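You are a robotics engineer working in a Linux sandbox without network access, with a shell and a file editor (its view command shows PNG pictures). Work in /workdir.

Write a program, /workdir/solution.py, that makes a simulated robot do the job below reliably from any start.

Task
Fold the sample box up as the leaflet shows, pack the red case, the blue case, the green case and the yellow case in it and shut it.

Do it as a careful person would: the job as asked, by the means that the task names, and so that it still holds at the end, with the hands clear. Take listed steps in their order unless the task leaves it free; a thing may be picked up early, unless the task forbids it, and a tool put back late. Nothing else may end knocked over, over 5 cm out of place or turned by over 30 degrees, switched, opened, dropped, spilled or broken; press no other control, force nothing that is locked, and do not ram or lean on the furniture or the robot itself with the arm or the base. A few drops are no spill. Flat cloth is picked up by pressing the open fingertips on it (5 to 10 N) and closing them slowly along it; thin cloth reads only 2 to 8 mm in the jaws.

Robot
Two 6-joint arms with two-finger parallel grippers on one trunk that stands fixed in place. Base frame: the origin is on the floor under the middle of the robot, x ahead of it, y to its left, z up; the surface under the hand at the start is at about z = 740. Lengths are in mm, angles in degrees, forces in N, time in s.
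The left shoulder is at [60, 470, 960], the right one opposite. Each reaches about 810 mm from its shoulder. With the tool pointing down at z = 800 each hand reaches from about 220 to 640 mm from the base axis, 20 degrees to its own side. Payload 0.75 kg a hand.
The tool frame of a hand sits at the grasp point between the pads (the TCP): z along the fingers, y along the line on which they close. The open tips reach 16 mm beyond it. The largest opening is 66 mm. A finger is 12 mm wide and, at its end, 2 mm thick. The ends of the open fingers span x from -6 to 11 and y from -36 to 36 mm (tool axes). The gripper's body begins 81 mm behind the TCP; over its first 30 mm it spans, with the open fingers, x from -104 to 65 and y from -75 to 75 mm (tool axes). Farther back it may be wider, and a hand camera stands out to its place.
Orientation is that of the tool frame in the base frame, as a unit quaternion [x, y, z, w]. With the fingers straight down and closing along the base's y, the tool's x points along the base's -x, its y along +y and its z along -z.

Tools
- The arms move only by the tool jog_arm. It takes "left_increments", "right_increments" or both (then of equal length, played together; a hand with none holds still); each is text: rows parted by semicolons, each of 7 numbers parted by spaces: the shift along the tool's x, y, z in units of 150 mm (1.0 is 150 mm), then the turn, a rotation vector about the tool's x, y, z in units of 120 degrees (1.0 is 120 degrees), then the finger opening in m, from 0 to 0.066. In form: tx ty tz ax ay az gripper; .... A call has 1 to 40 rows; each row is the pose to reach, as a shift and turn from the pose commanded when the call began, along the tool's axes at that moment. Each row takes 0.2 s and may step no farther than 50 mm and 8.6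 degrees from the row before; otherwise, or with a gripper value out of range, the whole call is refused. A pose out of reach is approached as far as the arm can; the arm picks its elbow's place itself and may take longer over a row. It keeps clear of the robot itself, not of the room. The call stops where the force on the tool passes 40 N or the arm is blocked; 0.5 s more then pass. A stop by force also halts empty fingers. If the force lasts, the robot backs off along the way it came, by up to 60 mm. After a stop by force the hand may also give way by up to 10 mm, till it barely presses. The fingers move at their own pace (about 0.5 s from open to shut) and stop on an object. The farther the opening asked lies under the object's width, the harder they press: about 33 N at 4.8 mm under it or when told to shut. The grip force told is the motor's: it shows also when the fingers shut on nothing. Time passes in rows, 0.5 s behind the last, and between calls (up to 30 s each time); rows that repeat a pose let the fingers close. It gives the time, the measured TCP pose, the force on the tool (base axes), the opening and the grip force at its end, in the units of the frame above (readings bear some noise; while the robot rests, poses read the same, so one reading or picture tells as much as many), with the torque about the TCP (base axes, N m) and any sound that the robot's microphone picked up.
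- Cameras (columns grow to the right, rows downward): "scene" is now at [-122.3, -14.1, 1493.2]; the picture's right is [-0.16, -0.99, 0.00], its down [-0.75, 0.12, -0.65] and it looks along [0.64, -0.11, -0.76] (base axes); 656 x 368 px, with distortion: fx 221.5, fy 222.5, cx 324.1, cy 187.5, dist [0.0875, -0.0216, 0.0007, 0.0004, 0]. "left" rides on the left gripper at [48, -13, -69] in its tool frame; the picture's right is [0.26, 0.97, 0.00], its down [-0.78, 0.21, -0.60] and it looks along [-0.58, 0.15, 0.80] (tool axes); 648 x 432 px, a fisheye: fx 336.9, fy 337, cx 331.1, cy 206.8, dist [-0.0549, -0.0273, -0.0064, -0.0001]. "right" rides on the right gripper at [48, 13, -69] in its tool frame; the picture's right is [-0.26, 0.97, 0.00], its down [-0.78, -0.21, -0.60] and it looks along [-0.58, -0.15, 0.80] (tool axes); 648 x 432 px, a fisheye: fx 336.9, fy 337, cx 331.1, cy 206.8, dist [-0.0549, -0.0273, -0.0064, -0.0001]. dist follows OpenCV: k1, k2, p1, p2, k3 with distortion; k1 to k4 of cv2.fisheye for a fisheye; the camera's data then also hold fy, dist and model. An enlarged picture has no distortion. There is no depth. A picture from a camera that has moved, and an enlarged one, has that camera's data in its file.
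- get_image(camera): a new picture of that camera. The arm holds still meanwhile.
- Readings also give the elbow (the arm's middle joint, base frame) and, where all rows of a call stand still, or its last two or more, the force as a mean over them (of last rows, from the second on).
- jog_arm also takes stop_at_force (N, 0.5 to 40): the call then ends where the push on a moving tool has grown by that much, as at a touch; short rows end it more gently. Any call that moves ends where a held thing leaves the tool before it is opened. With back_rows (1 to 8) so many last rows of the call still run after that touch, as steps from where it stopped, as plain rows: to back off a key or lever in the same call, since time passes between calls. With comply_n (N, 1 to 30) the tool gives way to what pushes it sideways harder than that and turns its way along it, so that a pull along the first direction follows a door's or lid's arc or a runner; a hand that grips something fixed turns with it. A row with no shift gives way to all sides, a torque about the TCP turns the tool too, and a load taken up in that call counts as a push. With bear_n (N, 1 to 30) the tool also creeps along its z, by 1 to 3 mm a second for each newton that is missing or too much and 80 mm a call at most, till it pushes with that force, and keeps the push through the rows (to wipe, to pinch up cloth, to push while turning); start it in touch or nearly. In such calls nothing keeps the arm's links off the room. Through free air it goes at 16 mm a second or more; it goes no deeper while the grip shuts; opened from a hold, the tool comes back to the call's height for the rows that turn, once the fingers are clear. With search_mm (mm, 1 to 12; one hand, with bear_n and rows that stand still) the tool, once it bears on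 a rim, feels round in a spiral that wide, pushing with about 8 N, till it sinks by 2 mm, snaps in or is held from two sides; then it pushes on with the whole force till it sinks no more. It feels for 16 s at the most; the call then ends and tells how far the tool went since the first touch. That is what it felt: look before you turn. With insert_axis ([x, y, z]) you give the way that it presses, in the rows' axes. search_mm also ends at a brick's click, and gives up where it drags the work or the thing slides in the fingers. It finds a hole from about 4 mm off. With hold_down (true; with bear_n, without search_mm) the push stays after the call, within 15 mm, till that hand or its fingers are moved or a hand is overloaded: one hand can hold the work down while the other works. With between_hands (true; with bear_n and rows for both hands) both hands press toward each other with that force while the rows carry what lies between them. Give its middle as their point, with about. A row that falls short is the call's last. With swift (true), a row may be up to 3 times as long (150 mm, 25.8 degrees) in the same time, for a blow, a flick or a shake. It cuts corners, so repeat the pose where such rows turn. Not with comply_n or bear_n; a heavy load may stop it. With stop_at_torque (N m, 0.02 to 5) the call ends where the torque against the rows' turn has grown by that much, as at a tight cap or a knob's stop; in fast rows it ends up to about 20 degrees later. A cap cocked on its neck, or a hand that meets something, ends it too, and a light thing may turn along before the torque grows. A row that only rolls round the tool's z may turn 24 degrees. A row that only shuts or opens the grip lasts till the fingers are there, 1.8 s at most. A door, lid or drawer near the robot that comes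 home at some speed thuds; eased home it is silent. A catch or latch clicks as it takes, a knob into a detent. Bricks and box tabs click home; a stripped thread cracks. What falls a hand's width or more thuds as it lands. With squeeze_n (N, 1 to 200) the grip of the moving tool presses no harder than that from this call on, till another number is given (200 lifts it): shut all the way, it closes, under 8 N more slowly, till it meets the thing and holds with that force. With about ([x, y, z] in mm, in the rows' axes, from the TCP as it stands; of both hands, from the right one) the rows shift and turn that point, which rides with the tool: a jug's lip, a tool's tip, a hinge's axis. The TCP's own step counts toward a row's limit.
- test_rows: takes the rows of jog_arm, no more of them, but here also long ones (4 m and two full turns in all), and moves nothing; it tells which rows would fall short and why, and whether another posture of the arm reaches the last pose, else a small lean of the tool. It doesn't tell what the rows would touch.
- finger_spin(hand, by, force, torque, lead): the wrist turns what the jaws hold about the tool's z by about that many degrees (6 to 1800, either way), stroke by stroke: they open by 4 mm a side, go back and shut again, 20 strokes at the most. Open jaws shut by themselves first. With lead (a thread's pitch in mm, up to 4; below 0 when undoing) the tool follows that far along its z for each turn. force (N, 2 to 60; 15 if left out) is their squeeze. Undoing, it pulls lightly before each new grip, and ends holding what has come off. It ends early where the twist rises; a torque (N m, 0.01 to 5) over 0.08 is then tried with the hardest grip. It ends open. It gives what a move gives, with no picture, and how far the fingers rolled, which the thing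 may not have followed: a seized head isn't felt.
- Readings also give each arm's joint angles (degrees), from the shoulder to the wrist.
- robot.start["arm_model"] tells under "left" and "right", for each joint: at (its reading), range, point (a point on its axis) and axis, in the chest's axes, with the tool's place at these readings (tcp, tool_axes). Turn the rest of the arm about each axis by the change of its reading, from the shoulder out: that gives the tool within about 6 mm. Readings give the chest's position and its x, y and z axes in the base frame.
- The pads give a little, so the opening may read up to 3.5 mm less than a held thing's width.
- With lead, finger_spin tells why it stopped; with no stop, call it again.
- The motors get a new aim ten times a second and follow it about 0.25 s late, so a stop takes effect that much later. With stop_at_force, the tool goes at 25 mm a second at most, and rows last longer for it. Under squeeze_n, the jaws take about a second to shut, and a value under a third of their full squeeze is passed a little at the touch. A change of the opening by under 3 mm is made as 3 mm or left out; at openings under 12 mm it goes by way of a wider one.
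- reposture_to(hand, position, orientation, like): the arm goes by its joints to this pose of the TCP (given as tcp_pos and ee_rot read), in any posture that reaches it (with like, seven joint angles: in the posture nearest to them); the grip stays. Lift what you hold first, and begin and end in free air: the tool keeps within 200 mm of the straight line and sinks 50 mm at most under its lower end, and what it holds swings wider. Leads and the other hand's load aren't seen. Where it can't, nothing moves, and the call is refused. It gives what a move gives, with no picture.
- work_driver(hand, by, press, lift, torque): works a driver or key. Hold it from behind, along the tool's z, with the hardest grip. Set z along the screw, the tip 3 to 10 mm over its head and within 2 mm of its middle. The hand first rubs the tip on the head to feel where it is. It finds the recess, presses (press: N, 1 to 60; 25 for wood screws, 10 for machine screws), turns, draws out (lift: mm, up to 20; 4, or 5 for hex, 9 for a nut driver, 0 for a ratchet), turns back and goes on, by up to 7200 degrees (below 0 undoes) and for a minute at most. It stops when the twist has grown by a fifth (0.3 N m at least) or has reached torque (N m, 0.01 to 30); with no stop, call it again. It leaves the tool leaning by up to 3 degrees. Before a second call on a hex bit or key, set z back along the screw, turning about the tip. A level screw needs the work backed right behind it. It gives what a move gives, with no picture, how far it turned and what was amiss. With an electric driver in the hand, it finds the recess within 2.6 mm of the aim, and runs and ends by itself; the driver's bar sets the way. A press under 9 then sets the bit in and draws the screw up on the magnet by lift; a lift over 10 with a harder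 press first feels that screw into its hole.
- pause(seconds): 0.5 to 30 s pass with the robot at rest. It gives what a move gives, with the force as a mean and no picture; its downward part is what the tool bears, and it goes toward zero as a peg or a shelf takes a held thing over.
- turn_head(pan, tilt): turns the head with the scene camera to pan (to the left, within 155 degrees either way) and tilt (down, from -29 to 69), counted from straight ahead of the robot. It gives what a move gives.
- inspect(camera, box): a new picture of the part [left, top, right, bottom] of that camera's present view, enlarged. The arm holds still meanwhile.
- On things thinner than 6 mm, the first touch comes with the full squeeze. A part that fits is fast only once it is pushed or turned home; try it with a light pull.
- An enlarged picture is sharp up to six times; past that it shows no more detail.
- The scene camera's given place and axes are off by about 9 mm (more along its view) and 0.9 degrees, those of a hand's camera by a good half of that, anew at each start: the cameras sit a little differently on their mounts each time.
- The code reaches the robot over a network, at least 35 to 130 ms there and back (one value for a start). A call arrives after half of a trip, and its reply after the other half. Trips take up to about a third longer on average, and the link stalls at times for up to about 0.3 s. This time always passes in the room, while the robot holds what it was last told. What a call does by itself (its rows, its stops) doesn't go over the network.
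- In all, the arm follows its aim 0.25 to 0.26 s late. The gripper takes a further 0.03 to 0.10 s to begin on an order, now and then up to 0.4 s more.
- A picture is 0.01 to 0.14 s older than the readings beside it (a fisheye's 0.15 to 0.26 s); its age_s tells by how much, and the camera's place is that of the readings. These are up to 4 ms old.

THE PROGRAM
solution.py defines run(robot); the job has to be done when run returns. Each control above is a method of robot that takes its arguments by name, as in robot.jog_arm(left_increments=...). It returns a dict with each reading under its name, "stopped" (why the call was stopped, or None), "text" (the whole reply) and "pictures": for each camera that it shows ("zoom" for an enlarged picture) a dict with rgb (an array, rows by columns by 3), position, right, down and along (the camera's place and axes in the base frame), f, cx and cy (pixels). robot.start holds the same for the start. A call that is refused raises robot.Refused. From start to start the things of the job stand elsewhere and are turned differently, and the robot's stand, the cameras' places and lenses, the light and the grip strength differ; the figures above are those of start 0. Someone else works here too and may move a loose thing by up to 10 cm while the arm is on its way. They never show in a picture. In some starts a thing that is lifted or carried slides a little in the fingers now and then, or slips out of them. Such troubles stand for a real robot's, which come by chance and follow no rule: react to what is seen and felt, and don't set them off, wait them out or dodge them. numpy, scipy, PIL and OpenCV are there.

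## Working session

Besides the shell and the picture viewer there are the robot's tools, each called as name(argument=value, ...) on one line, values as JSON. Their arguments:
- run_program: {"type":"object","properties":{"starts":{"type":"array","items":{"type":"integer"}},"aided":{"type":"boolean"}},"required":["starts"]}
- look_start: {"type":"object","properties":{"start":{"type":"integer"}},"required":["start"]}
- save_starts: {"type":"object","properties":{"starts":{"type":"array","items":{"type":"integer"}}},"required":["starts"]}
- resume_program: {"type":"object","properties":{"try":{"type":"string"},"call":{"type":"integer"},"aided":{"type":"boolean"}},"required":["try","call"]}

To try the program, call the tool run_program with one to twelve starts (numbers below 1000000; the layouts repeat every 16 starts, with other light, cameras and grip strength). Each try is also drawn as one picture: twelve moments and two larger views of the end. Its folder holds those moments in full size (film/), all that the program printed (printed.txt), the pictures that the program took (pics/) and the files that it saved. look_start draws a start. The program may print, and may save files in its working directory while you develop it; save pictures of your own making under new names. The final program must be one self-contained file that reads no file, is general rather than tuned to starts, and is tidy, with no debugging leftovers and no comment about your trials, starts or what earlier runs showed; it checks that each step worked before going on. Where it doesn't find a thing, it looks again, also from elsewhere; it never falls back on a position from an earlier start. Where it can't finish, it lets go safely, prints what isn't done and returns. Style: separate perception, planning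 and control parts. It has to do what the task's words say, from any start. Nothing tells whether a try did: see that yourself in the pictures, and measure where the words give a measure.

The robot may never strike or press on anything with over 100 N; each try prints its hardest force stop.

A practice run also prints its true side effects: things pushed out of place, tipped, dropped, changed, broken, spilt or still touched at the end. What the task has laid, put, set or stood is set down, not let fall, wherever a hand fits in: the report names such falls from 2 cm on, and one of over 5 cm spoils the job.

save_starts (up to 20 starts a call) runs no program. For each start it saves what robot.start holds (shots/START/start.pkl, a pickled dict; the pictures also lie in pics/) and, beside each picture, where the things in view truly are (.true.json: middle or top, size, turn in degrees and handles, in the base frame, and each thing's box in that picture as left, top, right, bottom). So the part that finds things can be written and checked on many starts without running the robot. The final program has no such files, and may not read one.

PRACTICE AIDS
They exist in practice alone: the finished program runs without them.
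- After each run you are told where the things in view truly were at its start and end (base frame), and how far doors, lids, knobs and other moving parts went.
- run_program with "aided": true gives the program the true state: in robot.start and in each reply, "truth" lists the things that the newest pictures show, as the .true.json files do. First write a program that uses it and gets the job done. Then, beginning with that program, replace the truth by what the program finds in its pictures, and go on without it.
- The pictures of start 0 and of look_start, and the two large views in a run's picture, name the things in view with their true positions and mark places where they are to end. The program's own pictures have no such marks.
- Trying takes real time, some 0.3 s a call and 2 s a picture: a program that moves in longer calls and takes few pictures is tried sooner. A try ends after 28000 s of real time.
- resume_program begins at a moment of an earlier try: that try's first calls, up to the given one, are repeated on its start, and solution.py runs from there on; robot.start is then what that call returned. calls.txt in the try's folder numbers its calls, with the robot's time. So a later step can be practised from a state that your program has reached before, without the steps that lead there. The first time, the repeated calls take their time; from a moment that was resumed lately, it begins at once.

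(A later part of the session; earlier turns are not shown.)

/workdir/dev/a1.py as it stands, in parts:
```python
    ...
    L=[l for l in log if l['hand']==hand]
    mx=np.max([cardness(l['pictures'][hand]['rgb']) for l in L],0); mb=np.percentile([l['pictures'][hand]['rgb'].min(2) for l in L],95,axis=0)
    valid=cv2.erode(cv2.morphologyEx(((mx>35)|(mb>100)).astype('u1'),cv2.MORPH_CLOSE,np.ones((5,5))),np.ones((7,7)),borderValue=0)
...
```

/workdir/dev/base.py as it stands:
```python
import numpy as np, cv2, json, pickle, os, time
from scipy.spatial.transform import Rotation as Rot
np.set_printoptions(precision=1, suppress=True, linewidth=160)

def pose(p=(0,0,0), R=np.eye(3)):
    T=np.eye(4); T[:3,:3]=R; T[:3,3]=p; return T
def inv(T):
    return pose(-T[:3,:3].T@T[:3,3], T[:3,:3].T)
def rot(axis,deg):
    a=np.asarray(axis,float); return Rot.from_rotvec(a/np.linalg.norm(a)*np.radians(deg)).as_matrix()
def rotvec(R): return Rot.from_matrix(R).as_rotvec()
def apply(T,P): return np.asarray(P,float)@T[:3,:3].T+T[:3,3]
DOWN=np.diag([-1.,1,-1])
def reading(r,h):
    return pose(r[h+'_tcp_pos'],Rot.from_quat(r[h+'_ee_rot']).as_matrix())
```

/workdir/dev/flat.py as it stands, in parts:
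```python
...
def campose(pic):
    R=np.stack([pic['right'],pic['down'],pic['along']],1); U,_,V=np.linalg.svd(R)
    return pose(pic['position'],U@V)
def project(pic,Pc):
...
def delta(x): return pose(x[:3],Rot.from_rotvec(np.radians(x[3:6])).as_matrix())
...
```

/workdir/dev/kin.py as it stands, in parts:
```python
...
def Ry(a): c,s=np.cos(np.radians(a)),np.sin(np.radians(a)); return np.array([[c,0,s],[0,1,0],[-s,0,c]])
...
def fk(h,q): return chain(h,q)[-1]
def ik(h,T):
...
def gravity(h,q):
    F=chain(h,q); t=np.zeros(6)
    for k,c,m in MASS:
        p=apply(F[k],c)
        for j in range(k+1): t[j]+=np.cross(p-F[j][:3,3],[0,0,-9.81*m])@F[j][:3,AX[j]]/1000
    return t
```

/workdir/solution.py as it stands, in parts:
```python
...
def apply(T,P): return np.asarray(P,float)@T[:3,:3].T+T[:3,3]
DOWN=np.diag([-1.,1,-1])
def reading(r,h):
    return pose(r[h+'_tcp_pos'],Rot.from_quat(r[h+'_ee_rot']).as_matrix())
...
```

```bash
cd /workdir/dev && cat > a3.py <<'EOF'
from flat import *
from kin import *
out=pickle.load(open('a1.pkl','rb'))
np.set_printoptions(precision=2)
for key,m in ((('004_start10','right'),[-2.7,-1.4,3.1,0,.5,0]),(('004_start10','left'),[-2.3,-3.3,3.5,.1,-.3,0])):
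    h=key[1]
    L=[l for l in out[key] if l['inl']>100 and np.linalg.norm(l['Tt'][:3,3]-l['Tr'][:3,3])<20]
    qp=None
    for l in L:
        q=ik(h,l['Tr']); q2=ik(h,l['Tt']@inv(delta(np.array(m,float))))
        print(np.round(q).astype(int),q2-q,gravity(h,q)[3:5], '' if qp is None else np.sign(q-qp).astype(int)); qp=q
EOF
python3 a3.py
```

```text
[ 45  27 102  43  30  64] [-0.57 -0.68  0.87  3.15 -0.68 -1.54] [-0.19  0.14] 
[ 57  49  63   8  74 -38] [ 0.25 -1.27  1.86  1.35 -2.11  0.15] [-0.1  -0.08] [ 1  1 -1 -1  1 -1]
[ 52  29  90  22  32 -56] [-0.19 -1.25  1.38  1.55 -1.31 -0.17] [-0.13  0.31] [-1 -1  1  1 -1 -1]
[53 40 81  3 38 39] [-0.2  -0.89  1.22  2.01 -1.48 -0.36] [-0.02  0.26] [ 1  1 -1 -1  1  1]
[52 29 84  4 63 36] [ 0.11 -1.18  1.72  1.48 -2.09 -0.11] [-0.04  0.05] [-1 -1  1  1  1 -1]
[ 62  35  87 -31  33   5] [ 0.17 -1.05  0.95  1.44 -0.72  0.6 ] [0.17 0.23] [ 1  1  1 -1 -1 -1]
[54 28 90 20 67 80] [ 0.06 -1.26  1.88  2.   -2.32 -0.79] [-0.2  -0.08] [-1 -1  1  1  1  1]
[ 67  36  84 -24  40 123] [ 0.23 -1.13  1.42  1.36 -1.8   0.5 ] [0.17 0.21] [ 1  1 -1 -1 -1  1]
[ 65  43  75 -15  49 -24] [ 0.07 -1.2   1.49  1.45 -1.53  0.2 ] [0.13 0.15] [-1  1 -1  1  1 -1]
[ 56  33  87   7  67 -99] [ 0.15 -0.87  1.26  1.8  -2.04 -0.11] [-0.07 -0.1 ] [-1 -1  1  1  1 -1]
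[  51   28   94    8   51 -117] [-0.14 -0.8   0.95  1.93 -1.61 -0.17] [-0.07  0.08] [-1 -1  1  1 -1 -1]
[ 49  47  54   2  68 -64] [-0.32 -0.98  1.53  1.84 -1.68 -0.35] [-0.02  0.14] [-1  1 -1 -1  1  1]
[ 65  24 105 -48  34   1] [ 0.33 -0.92  0.82  1.43 -0.78  0.49] [0.23 0.06] [ 1 -1  1 -1 -1  1]
[  35   37   94   52   38 -156] [-0.15 -0.73  1.3   2.43  0.45 -1.16] [-0.26 -0.02] [-1  1 -1  1  1 -1]
[ 59  11 116  -2  27  61] [ 0.51 -0.86  1.02  0.69 -1.63  1.08] [0.01 0.31] [ 1 -1  1 -1 -1  1]
[ 49  34  87  -4  46 -91] [-0.09 -0.79  1.05  1.62 -1.58 -0.32] [0.03 0.16] [-1  1 -1 -1  1 -1]
[ 59  35  79  11  77 100] [ 0.14 -1.43  2.15  1.81 -2.55 -0.54] [-0.12 -0.14] [ 1  1 -1  1  1  1]
[ 47  68  11  17 110  95] [-0.6  -3.4   6.6   2.07 -4.12 -1.18] [-0.2 -0.1] [-1  1 -1  1  1 -1]
[ 65  32  81 -16  56  71] [ 0.15 -1.06  1.34  1.47 -1.61  0.47] [0.15 0.12] [ 1 -1  1 -1 -1 -1]
[-54  39  78  20  59 -45] [ 1.12  0.33 -0.55 -2.63  0.58  0.22] [-0.18  0.03] 
[-54  41  71  23  57  58] [ 0.78  0.21 -0.28 -2.11  0.5  -0.28] [-0.22  0.11] [ 1  1 -1  1 -1  1]
[-48  21 121 -22  14 -48] [ 0.68  0.06 -0.21 -1.61  0.66 -1.3 ] [0.04 0.26] [ 1 -1  1 -1 -1 -1]
[-59  25 108 -26  32 -17] [ 0.74 -0.02  0.45 -2.12 -0.14 -0.42] [0.12 0.14] [-1  1 -1 -1  1  1]
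[-43  23  97 -14  60 -67] [ 0.68 -0.12  0.34 -2.1   0.1  -0.46] [ 0.13 -0.01] [ 1 -1 -1  1  1 -1]
[ -53   26  103   51   35 -109] [ 0.81  1.   -1.58 -3.55  1.12  0.91] [-0.25  0.03] [-1  1  1  1 -1 -1]
[-54  41  78  17  44  57] [ 0.87  0.17 -0.09 -2.28  0.23 -0.14] [-0.13  0.19] [-1  1 -1 -1  1  1]
[-43  19 110 -26  42  23] [ 0.29 -0.16  0.28 -1.51 -0.07 -1.53] [0.17 0.07] [ 1 -1  1 -1 -1 -1]
[-47  36  73 -30  64 -36] [ 0.52  0.16 -0.22 -1.59  0.45 -1.24] [0.3  0.04] [-1  1 -1 -1  1 -1]
[-47  50  56   9  78  62] [ 0.72  0.57 -0.87 -1.97  0.97 -0.45] [-0.1  -0.05] [ 1  1 -1  1  1  1]
[-51  39  67   0  83 -53] [ 0.8   0.89 -1.36 -2.06  1.28 -0.9 ] [-0.   -0.11] [-1 -1  1 -1  1 -1]
[-51  30 106 -43  36  71] [ 0.52 -0.21  0.61 -2.13 -0.32 -0.81] [ 0.21 -0.01] [ 1 -1  1 -1 -1  1]
[-55  31  85  32  50  51] [ 0.79  0.22 -0.33 -2.18  0.47 -0.18] [-0.26  0.12] [-1  1 -1  1  1 -1]
[-65  26  92   0  46  74] [ 0.59 -0.06  0.2  -1.55  0.35 -1.1 ] [-0.   0.2] [-1 -1  1 -1 -1  1]
[-53  36  75   1  60 -64] [ 0.64  0.2  -0.16 -1.81  0.41 -0.9 ] [-0.01  0.12] [ 1  1 -1  1  1 -1]
[ -60   20  119   -2   17 -105] [ 0.73 -0.05  0.77 -2.01 -0.67 -0.47] [0.  0.3] [-1 -1  1 -1 -1 -1]
[-63  14 113  23  49 -47] [ 0.53 -0.03  0.49 -1.47 -0.1  -1.27] [-0.17  0.03] [-1 -1 -1  1  1  1]
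[-43  24 114 -25  18  65] [ 0.39 -0.32  0.61 -1.18 -0.33 -1.78] [0.06 0.26] [ 1  1  1 -1 -1  1]
[-49  39  76  22  62  73] [ 0.83  0.5  -0.65 -2.27  0.7  -0.16] [-0.22  0.02] [-1  1 -1  1  1  1]
[-52  32  83  17  66  48] [ 0.62  0.26 -0.38 -1.83  0.73 -0.72] [-0.17 -0.01] [-1 -1  1 -1  1 -1]
```

```bash
cd /workdir/dev && cat > a2.py <<'EOF'
from flat import *
from kin import *
out=pickle.load(open('a1.pkl','rb'))
np.set_printoptions(precision=2)
for mode in (0,1,2):
  print('mode',mode)
  for (run,h),L in out.items():
    L=[l for l in L if l['inl']>150 and np.linalg.norm(l['Tt'][:3,3]-l['Tr'][:3,3])<20]
    Q=[ik(h,l['Tr']) for l in L]; G=[gravity(h,q) for q in Q]
    def f(x,pr=True):
        r=[]
        for l,q,g in zip(L,Q,G):
            dq=x[:6].copy()
            if mode>=1: dq[1:5]+=x[15:19]*g[1:5]
            if mode>=2: dq[3:5]+=x[19:21]*np.tanh(g[3:5]/0.05)
            T=pose(x[12:15])@fk(h,q+dq)@inv(fk(h,q))@l['Tr']@delta(x[6:12]); D=inv(T)@l['Tt']
            r+= [*D[:3,3],*np.degrees(rotvec(D[:3,:3]))*3]
        return np.r_[r,x[:6]*.05,x[6:9]*.02,x[9:12]*.5,x[12:15]*.01,x[15:]*.05] if pr else np.array(r).reshape(-1,6)
    r=least_squares(f,np.zeros(21))
    print(run,h,r.x[:6],r.x[6:12],r.x[12:15],r.x[15:],'rms',np.sqrt((f(r.x,False)**2).mean(0))/[1,1,1,3,3,3])
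EOF
python3 a2.py
```

```text
mode 0
004_start10 right [-0.19 -0.42  0.1   1.55 -0.98 -0.  ] [-2.96 -1.49  1.79 -0.08  0.52 -0.13] [-3.92 -1.61 -2.02] [0. 0. 0. 0. 0. 0.] rms [1.71 1.34 0.93 0.27 0.51 0.23]
004_start10 left [ 0.69 -0.53  1.04 -1.88 -0.08 -0.74] [-2.26 -3.5   4.64  0.12 -0.3  -0.01] [ 2.   -2.72  0.76] [0. 0. 0. 0. 0. 0.] rms [0.52 0.8  0.56 0.18 0.19 0.12]
004_start26 right [-0.11 -0.47 -0.06  1.6  -0.87  0.52] [-0.2   2.04  0.36 -0.08 -0.54  0.01] [-2.01 -1.39 -4.12] [0. 0. 0. 0. 0. 0.] rms [1.69 1.34 0.99 0.28 0.49 0.19]
004_start26 left [ 0.84 -0.74  1.42 -1.76 -0.17 -0.96] [ 3.61 -5.37 -2.42  0.27 -0.16 -0.01] [ 3.42 -4.16  1.61] [0. 0. 0. 0. 0. 0.] rms [0.47 0.72 0.56 0.21 0.16 0.12]
mode 1
004_start10 right [-0.24 -1.51  1.71  1.58 -0.76 -0.08] [-2.79 -1.56  0.33 -0.09  0.55 -0.11] [-3.56 -0.27 -5.59] [ 0.1  -0.44 -0.18 -0.54  0.    0.  ] rms [1.68 1.16 0.96 0.32 0.47 0.23]
004_start10 left [ 0.72 -1.7   1.73 -1.9   0.09 -0.7 ] [-2.25 -3.48  3.89  0.08 -0.31 -0.01] [ 2.76 -4.02 -2.36] [ 0.1  -0.12 -0.23 -0.01  0.    0.  ] rms [0.56 0.75 0.48 0.17 0.16 0.12]
004_start26 right [-0.14 -1.49  1.32  1.6  -0.66  0.5 ] [-0.06  1.99 -1.24 -0.09 -0.52  0.01] [-1.55 -0.22 -7.72] [ 0.09 -0.38 -0.49 -0.56  0.    0.  ] rms [1.65 1.2  1.04 0.32 0.46 0.19]
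004_start26 left [ 0.86 -1.61  1.97 -1.77 -0.06 -0.94] [ 3.62 -5.37 -2.67  0.24 -0.16 -0.01] [ 4.01 -5.08 -0.39] [ 0.07 -0.1   0.06  0.    0.    0.  ] rms [0.51 0.72 0.52 0.2  0.14 0.11]
mode 2
004_start10 right [-0.29 -1.62  1.7   1.59 -0.77 -0.14] [-2.77 -1.54  0.33 -0.09  0.55 -0.11] [-3.78  0.18 -5.88] [ 0.1  -0.42 -0.04  0.36 -0.01 -0.18] rms [1.62 1.15 0.98 0.34 0.46 0.23]
004_start10 left [ 0.72 -1.68  1.76 -1.9   0.08 -0.69] [-2.27 -3.49  3.94  0.08 -0.31 -0.01] [ 2.75 -3.96 -2.25] [ 0.1  -0.14  0.26 -0.12 -0.1   0.02] rms [0.55 0.76 0.47 0.17 0.16 0.12]
004_start26 right [-0.17 -1.56  1.31  1.61 -0.66  0.47] [-0.04  2.01 -1.24 -0.09 -0.51  0.01] [-1.67  0.06 -7.9 ] [ 0.1  -0.36 -0.25  0.03 -0.03 -0.12] rms [1.62 1.2  1.05 0.33 0.45 0.19]
004_start26 left [ 0.86 -1.6   1.99 -1.77 -0.06 -0.94] [ 3.61 -5.38 -2.65  0.24 -0.16 -0.01] [ 3.98 -5.06 -0.34] [ 0.07 -0.11  0.14 -0.13 -0.02  0.02] rms [0.51 0.73 0.52 0.19 0.14 0.11]
```

```bash
cd /workdir/dev && cat > a2.py <<'EOF'
from flat import *
from kin import *
out=pickle.load(open('a1.pkl','rb'))
np.set_printoptions(precision=2)
for mode in (0,1):
  print('mode',mode)
  for (run,h),L in out.items():
    L=[l for l in L if l['inl']>150 and np.linalg.norm(l['Tt'][:3,3]-l['Tr'][:3,3])<20]
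    Q=[ik(h,l['Tr']) for l in L]; G=[gravity(h,q) for q in Q]
    def f(x,pr=True):
        r=[]
        for l,q,g in zip(L,Q,G):
            dq=x[:6].copy()
            if mode==1: dq+=x[15:21]*np.radians(q-np.mean(Q,0))
            T=pose(x[12:15])@fk(h,q+dq)@inv(fk(h,q))@l['Tr']@delta(x[6:12]); D=inv(T)@l['Tt']
            r+= [*D[:3,3],*np.degrees(rotvec(D[:3,:3]))*3]
        return np.r_[r,x[:6]*.05,x[6:9]*.02,x[9:12]*.5,x[12:15]*.01,x[15:]*.05] if pr else np.array(r).reshape(-1,6)
    r=least_squares(f,np.zeros(21))
    print(run,h,r.x[:6],r.x[6:12],r.x[12:15],r.x[15:],'rms',np.sqrt((f(r.x,False)**2).mean(0))/[1,1,1,3,3,3])
    if mode==0 and h=='right' and run=='004_start10':
        for i in np.argsort([q[5] for q in Q]): print(np.round(Q[i]).astype(int),f(r.x,False)[i]/[1,1,1,3,3,3],G[i][3:5])
EOF
python3 a2.py
```

```text
mode 0
004_start10 right [-0.19 -0.42  0.1   1.55 -0.98 -0.  ] [-2.96 -1.49  1.79 -0.08  0.52 -0.13] [-3.92 -1.61 -2.02] [0. 0. 0. 0. 0. 0.] rms [1.71 1.34 0.93 0.27 0.51 0.23]
[  35   37   94   52   38 -156] [-5.6   3.26  0.94 -0.73 -1.83  0.07] [-0.26 -0.02]
[  51   28   94    8   51 -117] [ 1.51 -1.19  0.06  0.33 -0.17  0.23] [-0.07  0.08]
[ 56  33  87   7  67 -99] [-0.58 -0.97  0.9   0.41 -0.12 -0.1 ] [-0.07 -0.1 ]
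[ 49  34  87  -4  46 -91] [ 1.06 -0.96  0.72  0.12 -0.12 -0.25] [0.03 0.16]
[ 49  47  54   2  68 -64] [ 2.07 -1.65  1.37 -0.16 -0.15  0.07] [-0.02  0.14]
[ 52  29  90  22  32 -56] [ 1.11 -1.63 -1.88  0.11  0.16  0.05] [-0.13  0.31]
[ 57  49  63   8  74 -38] [-0.06  1.02  0.11  0.41  0.01 -0.05] [-0.1  -0.08]
[ 65  43  75 -15  49 -24] [ 0.83 -0.47 -1.27  0.02 -0.06 -0.09] [0.13 0.15]
[ 65  24 105 -48  34   1] [-0.42 -0.49 -1.08 -0.04  0.04  0.01] [0.23 0.06]
[ 62  35  87 -31  33   5] [-0.16 -0.62 -1.49 -0.04  0.31  0.28] [0.17 0.23]
[52 29 84  4 63 36] [ 0.62 -0.07  0.77  0.01 -0.25 -0.24] [-0.04  0.05]
[53 40 81  3 38 39] [-0.81 -0.81  0.36 -0.01  0.24  0.18] [-0.02  0.26]
[ 59  11 116  -2  27  61] [ 1.24  1.5   0.37 -0.05 -0.15 -0.18] [0.01 0.31]
[ 45  27 102  43  30  64] [-1.43  1.68 -0.3   0.3   0.54  0.49] [-0.19  0.14]
[ 65  32  81 -16  56  71] [ 0.23  0.21 -0.18 -0.06  0.02  0.11] [0.15 0.12]
[54 28 90 20 67 80] [ 0.77 -0.65  0.89 -0.33  0.15 -0.4 ] [-0.2  -0.08]
[ 47  68  11  17 110  95] [-2.53  2.27 -0.2   0.21  0.85  0.29] [-0.2 -0.1]
[ 59  35  79  11  77 100] [ 0.74 -1.02  0.95 -0.37  0.19 -0.45] [-0.12 -0.14]
[ 67  36  84 -24  40 123] [ 1.42  0.6  -1.06 -0.13  0.36 -0.03] [0.17 0.21]
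004_start10 left [ 0.69 -0.53  1.04 -1.88 -0.08 -0.74] [-2.26 -3.5   4.64  0.12 -0.3  -0.01] [ 2.   -2.72  0.76] [0. 0. 0. 0. 0. 0.] rms [0.52 0.8  0.56 0.18 0.19 0.12]
004_start26 right [-0.11 -0.47 -0.06  1.6  -0.87  0.52] [-0.2   2.04  0.36 -0.08 -0.54  0.01] [-2.01 -1.39 -4.12] [0. 0. 0. 0. 0. 0.] rms [1.69 1.34 0.99 0.28 0.49 0.19]
004_start26 left [ 0.84 -0.74  1.42 -1.76 -0.17 -0.96] [ 3.61 -5.37 -2.42  0.27 -0.16 -0.01] [ 3.42 -4.16  1.61] [0. 0. 0. 0. 0. 0.] rms [0.47 0.72 0.56 0.21 0.16 0.12]
mode 1
004_start10 right [-0.17 -0.76  0.37  1.56 -0.92 -0.03] [-3.06 -1.54  2.82 -0.06  0.5  -0.1 ] [-3.35 -1.14 -2.55] [ 0.27  0.12 -0.23 -0.12 -0.52 -0.02] rms [1.67 1.33 0.96 0.25 0.48 0.23]
004_start10 left [ 0.72 -1.44  1.76 -1.9   0.11 -0.7 ] [-2.26 -3.57  4.    0.06 -0.31 -0.01] [ 3.9  -5.35 -3.79] [0.43 0.82 0.13 0.11 0.12 0.02] rms [0.53 0.75 0.42 0.14 0.16 0.12]
004_start26 right [-0.08 -0.71  0.2   1.61 -0.91  0.54] [-0.28  2.    1.   -0.06 -0.56  0.01] [-1.45 -1.12 -4.31] [ 0.07 -0.07 -0.38 -0.05 -0.61 -0.05] rms [1.6  1.33 1.   0.27 0.47 0.17]
004_start26 left [ 0.85 -1.47  2.   -1.77 -0.01 -0.95] [ 3.61 -5.46 -2.62  0.23 -0.17 -0.01] [ 5.03 -6.21 -1.77] [ 0.39  0.69  0.15 -0.03  0.19  0.01] rms [0.48 0.73 0.46 0.17 0.14 0.12]
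```

```bash
cd /workdir/dev && cat > e2.py <<'EOF'
import sys; sys.path.insert(0,'/workdir/dev')
from flat import *
from kin import *
def run(robot):
    log=[]
    for hand, p in (("left",[330,420,1000]),("right",[330,-420,1000])):
        r = robot.reposture_to(hand=hand, position=p, orientation=[0,1,0,0])
    robot.turn_head(pan=0,tilt=50)
    pic=robot.get_image(camera='scene')['pictures']['scene']
    p=np.array([290,-10,905.]); v=p-pic['position']; v/=np.linalg.norm(v)
    z=np.array([0,1,0.]); z-=v*(v@z); z/=np.linalg.norm(z)
    for k,(x,g) in enumerate(((-v,0.066),(-v,0),(np.cross(v,z),0),(-np.cross(v,z),0.066))):
        R=np.stack([x,np.cross(z,x),z],1)
        try: r=robot.reposture_to(hand='right',position=p.tolist(),orientation=Rot.from_matrix(R).as_quat().tolist())
        except robot.Refused as e: print(e); continue
        r=robot.jog_arm(right_increments=';'.join([f'0 0 0 0 0 0 {g}']*4))
        T=reading(r,'right')
        c=project(pic,apply(inv(campose(pic)),apply(T,[0,0,-50])))
        z1=robot.inspect(camera='scene',box=[int(c[0]-54),int(c[1]-30),int(c[0]+54),int(c[1]+30)])
        log.append((T,z1['pictures']['zoom'],r['right_grip_width']))
    pickle.dump(log,open('log.pkl','wb'))
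EOF
cp e2.py ../solution.py
```

```text
(no output)
```

run_program(starts=[7])

```text
start 7: the program ran to its end; ended at 20 s after 16 calls; force stops 0; side effects: none; picture: runs/005_start7/film.png
truly, at the start (base frame, mm): sample box middle [441.0, -74.0, 741.0], turned 2.0 degrees; red case middle [447.0, -300.0, 749.0], turned 25.0 degrees; sample box inside top [441.0, -72.0, 743.0], turned 2.0 degrees; blue case middle [640.0, -215.0, 749.0], turned 4.0 degrees; green case middle [548.0, 286.0, 749.0], turned 66.0 degrees; yellow case middle [316.0, 267.0, 749.0], turned -51.0 degrees; sample box left front ear middle [330.0, -179.0, 741.0], turned to -0.0 degrees (shut 90.0, open 0.0); sample box front wall middle [444.0, -173.0, 741.0], turned to -0.0 degrees (shut 90.0, open 0.0); sample box wall top middle [444.0, -199.0, 741.0], turned to -0.0 degrees (shut 90.0, open 0.0); sample box inner wall middle [445.0, -224.0, 741.0], turned to 0.0 degrees (shut 90.0, open 0.0); sample box left side middle [327.0, -77.0, 741.0], turned to 0.0 degrees (shut 90.0, open 0.0); sample box right front ear middle [558.0, -172.0, 741.0], turned to -0.0 degrees (shut 90.0, open 0.0); sample box left lid wing middle [331.0, 119.0, 741.0], turned to 0.0 degrees (shut 90.0, open 0.0); sample box left back ear middle [324.0, 21.0, 741.0], turned to 0.0 degrees (shut 90.0, open 0.0); sample box right side middle [555.0, -71.0, 741.0], turned to 0.0 degrees (shut 90.0, open 0.0); sample box back wall middle [438.0, 25.0, 741.0], turned to -0.0 degrees (shut 90.0, open 0.0)
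truly, at the end (base frame, mm): sample box middle [441.0, -74.0, 741.0], turned 2.0 degrees; red case middle [447.0, -300.0, 749.0], turned 25.0 degrees; sample box inside top [441.0, -72.0, 743.0], turned 2.0 degrees; blue case middle [640.0, -215.0, 749.0], turned 4.0 degrees; green case middle [548.0, 286.0, 749.0], turned 66.0 degrees; yellow case middle [316.0, 267.0, 749.0], turned -51.0 degrees; sample box left back ear middle [324.0, 21.0, 741.0], turned to 0.0 degrees (shut 90.0, open 0.0); sample box left side middle [327.0, -77.0, 741.0], turned to 0.0 degrees (shut 90.0, open 0.0); sample box left lid wing middle [331.0, 119.0, 741.0], turned to 0.0 degrees (shut 90.0, open 0.0); sample box back wall middle [438.0, 25.0, 741.0], turned to -0.0 degrees (shut 90.0, open 0.0); sample box left front ear middle [330.0, -179.0, 741.0], turned to -0.0 degrees (shut 90.0, open 0.0); sample box lid middle [435.0, 119.0, 741.0], turned to 0.0 degrees (shut 90.0, open 0.0); sample box front wall middle [444.0, -173.0, 741.0], turned to -0.0 degrees (shut 90.0, open 0.0); sample box wall top middle [444.0, -199.0, 741.0], turned to -0.0 degrees (shut 90.0, open 0.0); sample box lid flap middle [433.0, 209.0, 741.0], turned to 0.0 degrees (shut 90.0, open 0.0); sample box right back ear middle [552.0, 28.0, 741.0], turned to 0.0 degrees (shut 90.0, open 0.0)
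truly, parts that move: sample box left front ear turns from 90 (shut) to 0 (open) degrees: -0 at the start, -0 to -0 on the way, -0 at the end; sample box front wall turns from 90 (shut) to 0 (open) degrees: -0 at the start, -0 to -0 on the way, -0 at the end; sample box wall top turns from 90 (shut) to 0 (open) degrees: -0 at the start, -0 to -0 on the way, -0 at the end; sample box inner wall turns from 90 (shut) to 0 (open) degrees: 0 at the start, 0 to 0 on the way, 0 at the end; sample box left side turns from 90 (shut) to 0 (open) degrees: 0 at the start, 0 to 0 on the way, 0 at the end; sample box right front ear turns from 90 (shut) to 0 (open) degrees: -0 at the start, -0 to -0 on the way, -0 at the end; sample box left lid wing turns from 90 (shut) to 0 (open) degrees: 0 at the start, 0 to 0 on the way, 0 at the end; sample box left back ear turns from 90 (shut) to 0 (open) degrees: 0 at the start, 0 to 0 on the way, 0 at the end
```

```bash
cd /workdir/dev && cat > v1.py <<'EOF'
from flat import *
log=pickle.load(open('../runs/005_start7/log.pkl','rb'))
O=[]
for k,(T,pic,g) in enumerate(log):
    print(g,pic['f'])
    S=6; zs=np.arange(-130,35,1/S); ws=np.arange(-60,60,1/S)
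    Z,W=np.meshgrid(zs,ws)
    P=np.stack([0*W,W,Z],-1) if k<2 else np.stack([W,0*W,Z],-1)
    q=project(pic,apply(inv(campose(pic))@T,P))
    im=cv2.remap(pic['rgb'],q[...,0].astype('f4'),q[...,1].astype('f4'),cv2.INTER_CUBIC)
    im=(255*(im/255)**0.55).astype('u1')
    for z in range(-130,35,10):
        x=int((z+130)*S); cv2.line(im,(x,0),(x,8),(255,0,0)); cv2.putText(im,str(z),(x-10,20),0,.35,(255,0,0))
        for w in range(-50,60,10): cv2.circle(im,(x,int((w+60)*S)),1,(255,0,0),-1)
    for w in range(-50,60,10): cv2.putText(im,str(w),(0,int((w+60)*S)),0,.35,(255,0,0))
    O.append(im)
cv2.imwrite('../m1.png',np.vstack([np.hstack(O[:2]),np.hstack(O[2:])])[...,::-1])
EOF
python3 v1.py
```

```text
65.9 1693.2
0.0 1692.0
0.0 1692.0
65.9 1692.0
```

View /workdir/m1.png

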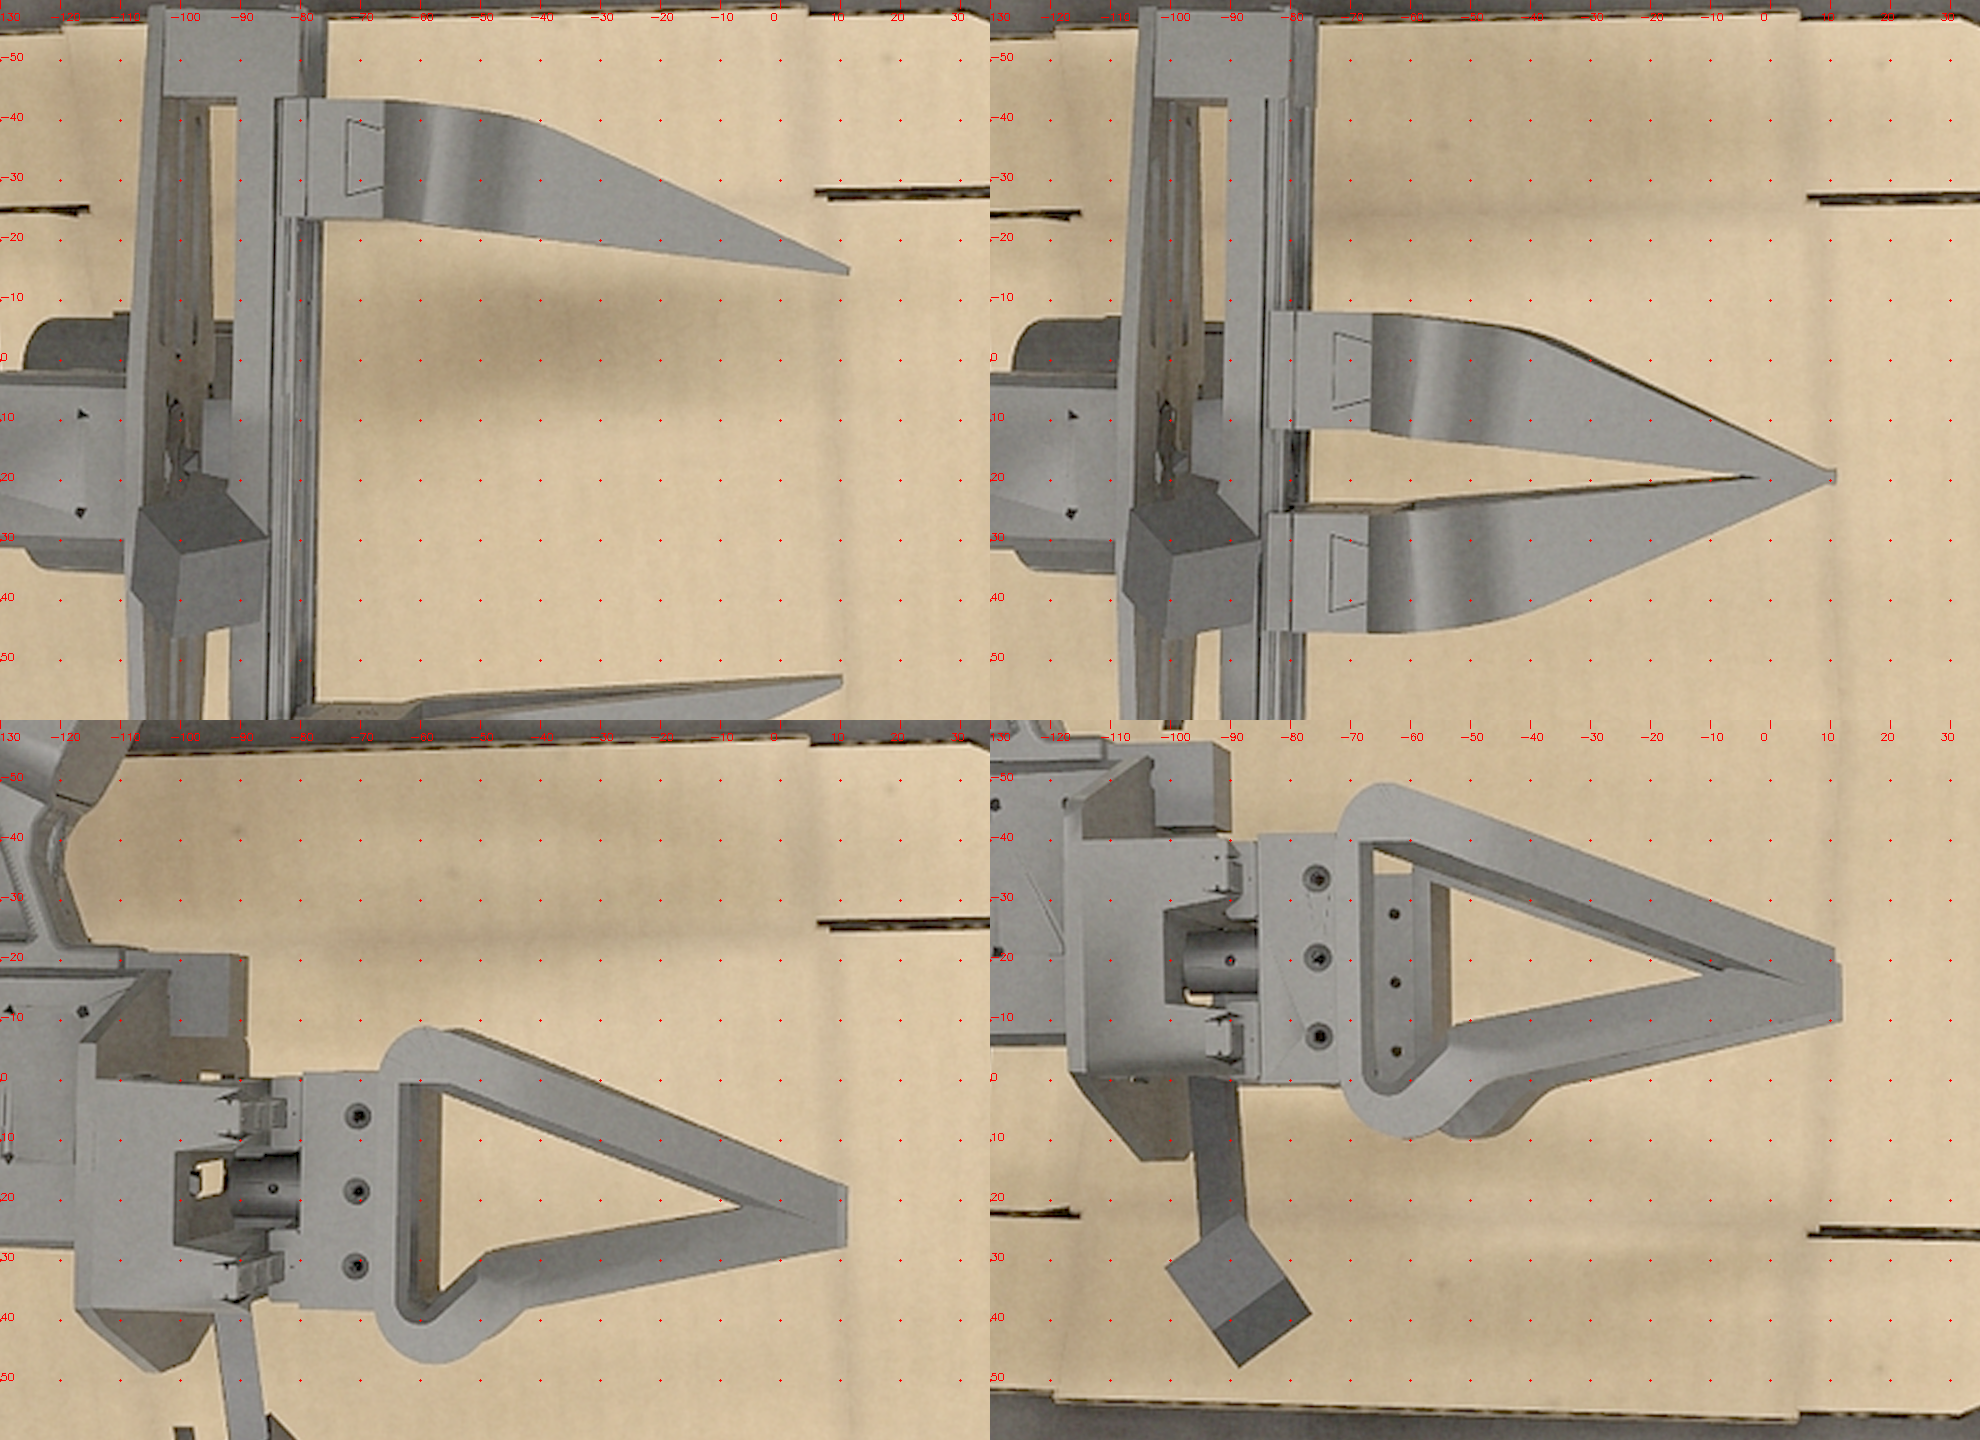

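```bash
cd /workdir/dev && cat > e3.py <<'EOF'
import sys; sys.path.insert(0,'/workdir/dev')
from flat import *
from kin import *
def rows(T0,Ts,g):
    out=[]
    for T in Ts:
        D=inv(T0)@T
        out.append(' '.join('%.5f'%v for v in [*D[:3,3]/150,*np.degrees(rotvec(D[:3,:3]))/120,g/1000]))
    return ';'.join(out)
def run(robot):
    F=open('out.txt','w'); P=lambda *a:print(*a,file=F,flush=True)
    log=[]
    robot.reposture_to(hand='left', position=[330,420,1000], orientation=[0,1,0,0])
    h='right'
    C=pose([357,-40,800],Ry(0)@DOWN)
    r=robot.reposture_to(hand=h,position=C[:3,3].tolist(),orientation=[0,1,0,0])
    def go(Ts,g=66,**kw):
        nonlocal C
        r=robot.jog_arm(right_increments=rows(C,Ts,g),**kw); C=Ts[-1]
        T=reading(r,h)
        P('t',r['time_s'],'cmd',C[:3,3],'err',T[:3,3]-C[:3,3],np.degrees(rotvec(T[:3,:3]@C[:3,:3].T)),'F',r[h+'_contact_force'],r['stopped'],[ (k,v) for k,v in r.items() if k not in robot.start and 'joints allow' not in k])
        return r
    for g in (66,44,22,0):
        r=go([C]*4,g); log.append((r,robot.get_image(camera=h)['pictures'][h]))
    for ax in range(3):
        P('axis',ax)
        for d in [2]*5+[-2]*7+[20,-20]:
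            go([pose(np.eye(3)[ax]*d)@C],0)
    P('touch')
    r=go([pose([0,0,-k*10])@C for k in range(1,7)],0,stop_at_force=4)
    P(r['text'])
    P(robot.test_rows(right_increments='0 0 0 0 0 0 0;-3 0 0 0 0 0 0')['text'])
    log.append((r,robot.get_image(camera=h)['pictures'][h]))
    go([C]*3,0)
    for k in range(6): go([pose([0,0,-2])@C],0)
    for k in range(10): go([pose([0,0,3])@C],0)
    r=go([C]*5,0,bear_n=5,hold_down=True); P(r['text'])
    r=robot.pause(seconds=2); P(r['text'])
    r=go([C]*3,0)
    for k in range(6): go([pose([0,0,3])@C],0)
    pickle.dump(log,open('log.pkl','wb'))
EOF
cp e3.py ../solution.py
```

```text
(no output)
```

run_program(starts=[10], aided=true)

```text
start 10: the program ran to its end; ended at 69 s after 81 calls; force stops 0; side effects: none; picture: runs/006_start10/film.png
truly, at the start (base frame, mm): sample box middle [357.0, -25.0, 741.0], turned -8.0 degrees; red case middle [339.0, -344.0, 749.0], turned -161.0 degrees; sample box inside top [357.0, -24.0, 743.0], turned -8.0 degrees; blue case middle [377.0, -268.0, 749.0], turned 156.0 degrees; green case middle [276.0, 315.0, 749.0], turned 180.0 degrees; yellow case middle [474.0, 343.0, 749.0], turned -114.0 degrees; sample box inner wall middle [337.0, -174.0, 741.0], turned to 0.0 degrees (shut 90.0, open 0.0); sample box wall top middle [340.0, -149.0, 741.0], turned to -0.0 degrees (shut 90.0, open 0.0); sample box front wall middle [343.0, -124.0, 741.0], turned to -0.0 degrees (shut 90.0, open 0.0); sample box right front ear middle [456.0, -141.0, 741.0], turned to -0.0 degrees (shut 90.0, open 0.0); sample box lid middle [383.0, 166.0, 741.0], turned to 0.0 degrees (shut 90.0, open 0.0); sample box left front ear middle [230.0, -111.0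, 741.0], turned to -0.0 degrees (shut 90.0, open 0.0); sample box right side middle [470.0, -41.0, 741.0], turned to 0.0 degrees (shut 90.0, open 0.0); sample box lid flap middle [395.0, 255.0, 741.0], turned to 0.0 degrees (shut 90.0, open 0.0); sample box left lid wing middle [280.0, 183.0, 741.0], turned to 0.0 degrees (shut 90.0, open 0.0); sample box back wall middle [370.0, 73.0, 741.0], turned to -0.0 degrees (shut 90.0, open 0.0)
truly, at the end (base frame, mm): sample box middle [357.0, -25.0, 741.0], turned -8.0 degrees; red case middle [339.0, -344.0, 749.0], turned -161.0 degrees; sample box inside top [357.0, -23.0, 743.0], turned -8.0 degrees; blue case middle [377.0, -268.0, 749.0], turned 156.0 degrees; green case middle [276.0, 315.0, 749.0], turned 180.0 degrees; yellow case middle [474.0, 343.0, 749.0], turned -114.0 degrees; sample box front wall middle [344.0, -123.0, 742.0], turned to 0.0 degrees (shut 90.0, open 0.0); sample box wall top middle [340.0, -149.0, 742.0], turned to -0.0 degrees (shut 90.0, open 0.0); sample box left side middle [244.0, -10.0, 742.0], turned to 0.0 degrees (shut 90.0, open 0.0); sample box back wall middle [370.0, 73.0, 741.0], turned to -0.0 degrees (shut 90.0, open 0.0); sample box right side middle [470.0, -41.0, 742.0], turned to 0.0 degrees (shut 90.0, open 0.0); sample box inner wall middle [337.0, -174.0, 742.0], turned to -0.0 degrees (shut 90.0, open 0.0); sample box left front ear middle [230.0, -110.0, 742.0], turned to 0.0 degrees (shut 90.0, open 0.0); sample box right front ear middle [456.0, -141.0, 742.0], turned to 0.0 degrees (shut 90.0, open 0.0); sample box left back ear middle [258.0, 88.0, 742.0], turned to 0.0 degrees (shut 90.0, open 0.0); sample box right back ear middle [483.0, 57.0, 742.0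], turned to 0.0 degrees (shut 90.0, open 0.0)
truly, parts that move: sample box inner wall turns from 90 (shut) to 0 (open) degrees: 0 at the start, 0 to 0 on the way, -0 at the end; sample box wall top turns from 90 (shut) to 0 (open) degrees: -0 at the start, -0 to -0 on the way, -0 at the end; sample box front wall turns from 90 (shut) to 0 (open) degrees: -0 at the start, -0 to -0 on the way, 0 at the end; sample box right front ear turns from 90 (shut) to 0 (open) degrees: -0 at the start, -0 to -0 on the way, 0 at the end; sample box lid turns from 90 (shut) to 0 (open) degrees: 0 at the start, 0 to 0 on the way, 0 at the end; sample box left front ear turns from 90 (shut) to 0 (open) degrees: -0 at the start, -0 to -0 on the way, 0 at the end; sample box right side turns from 90 (shut) to 0 (open) degrees: 0 at the start, 0 to 0 on the way, 0 at the end; sample box lid flap turns from 90 (shut) to 0 (open) degrees: 0 at the start, 0 to 0 on the way, 0 at the end
```

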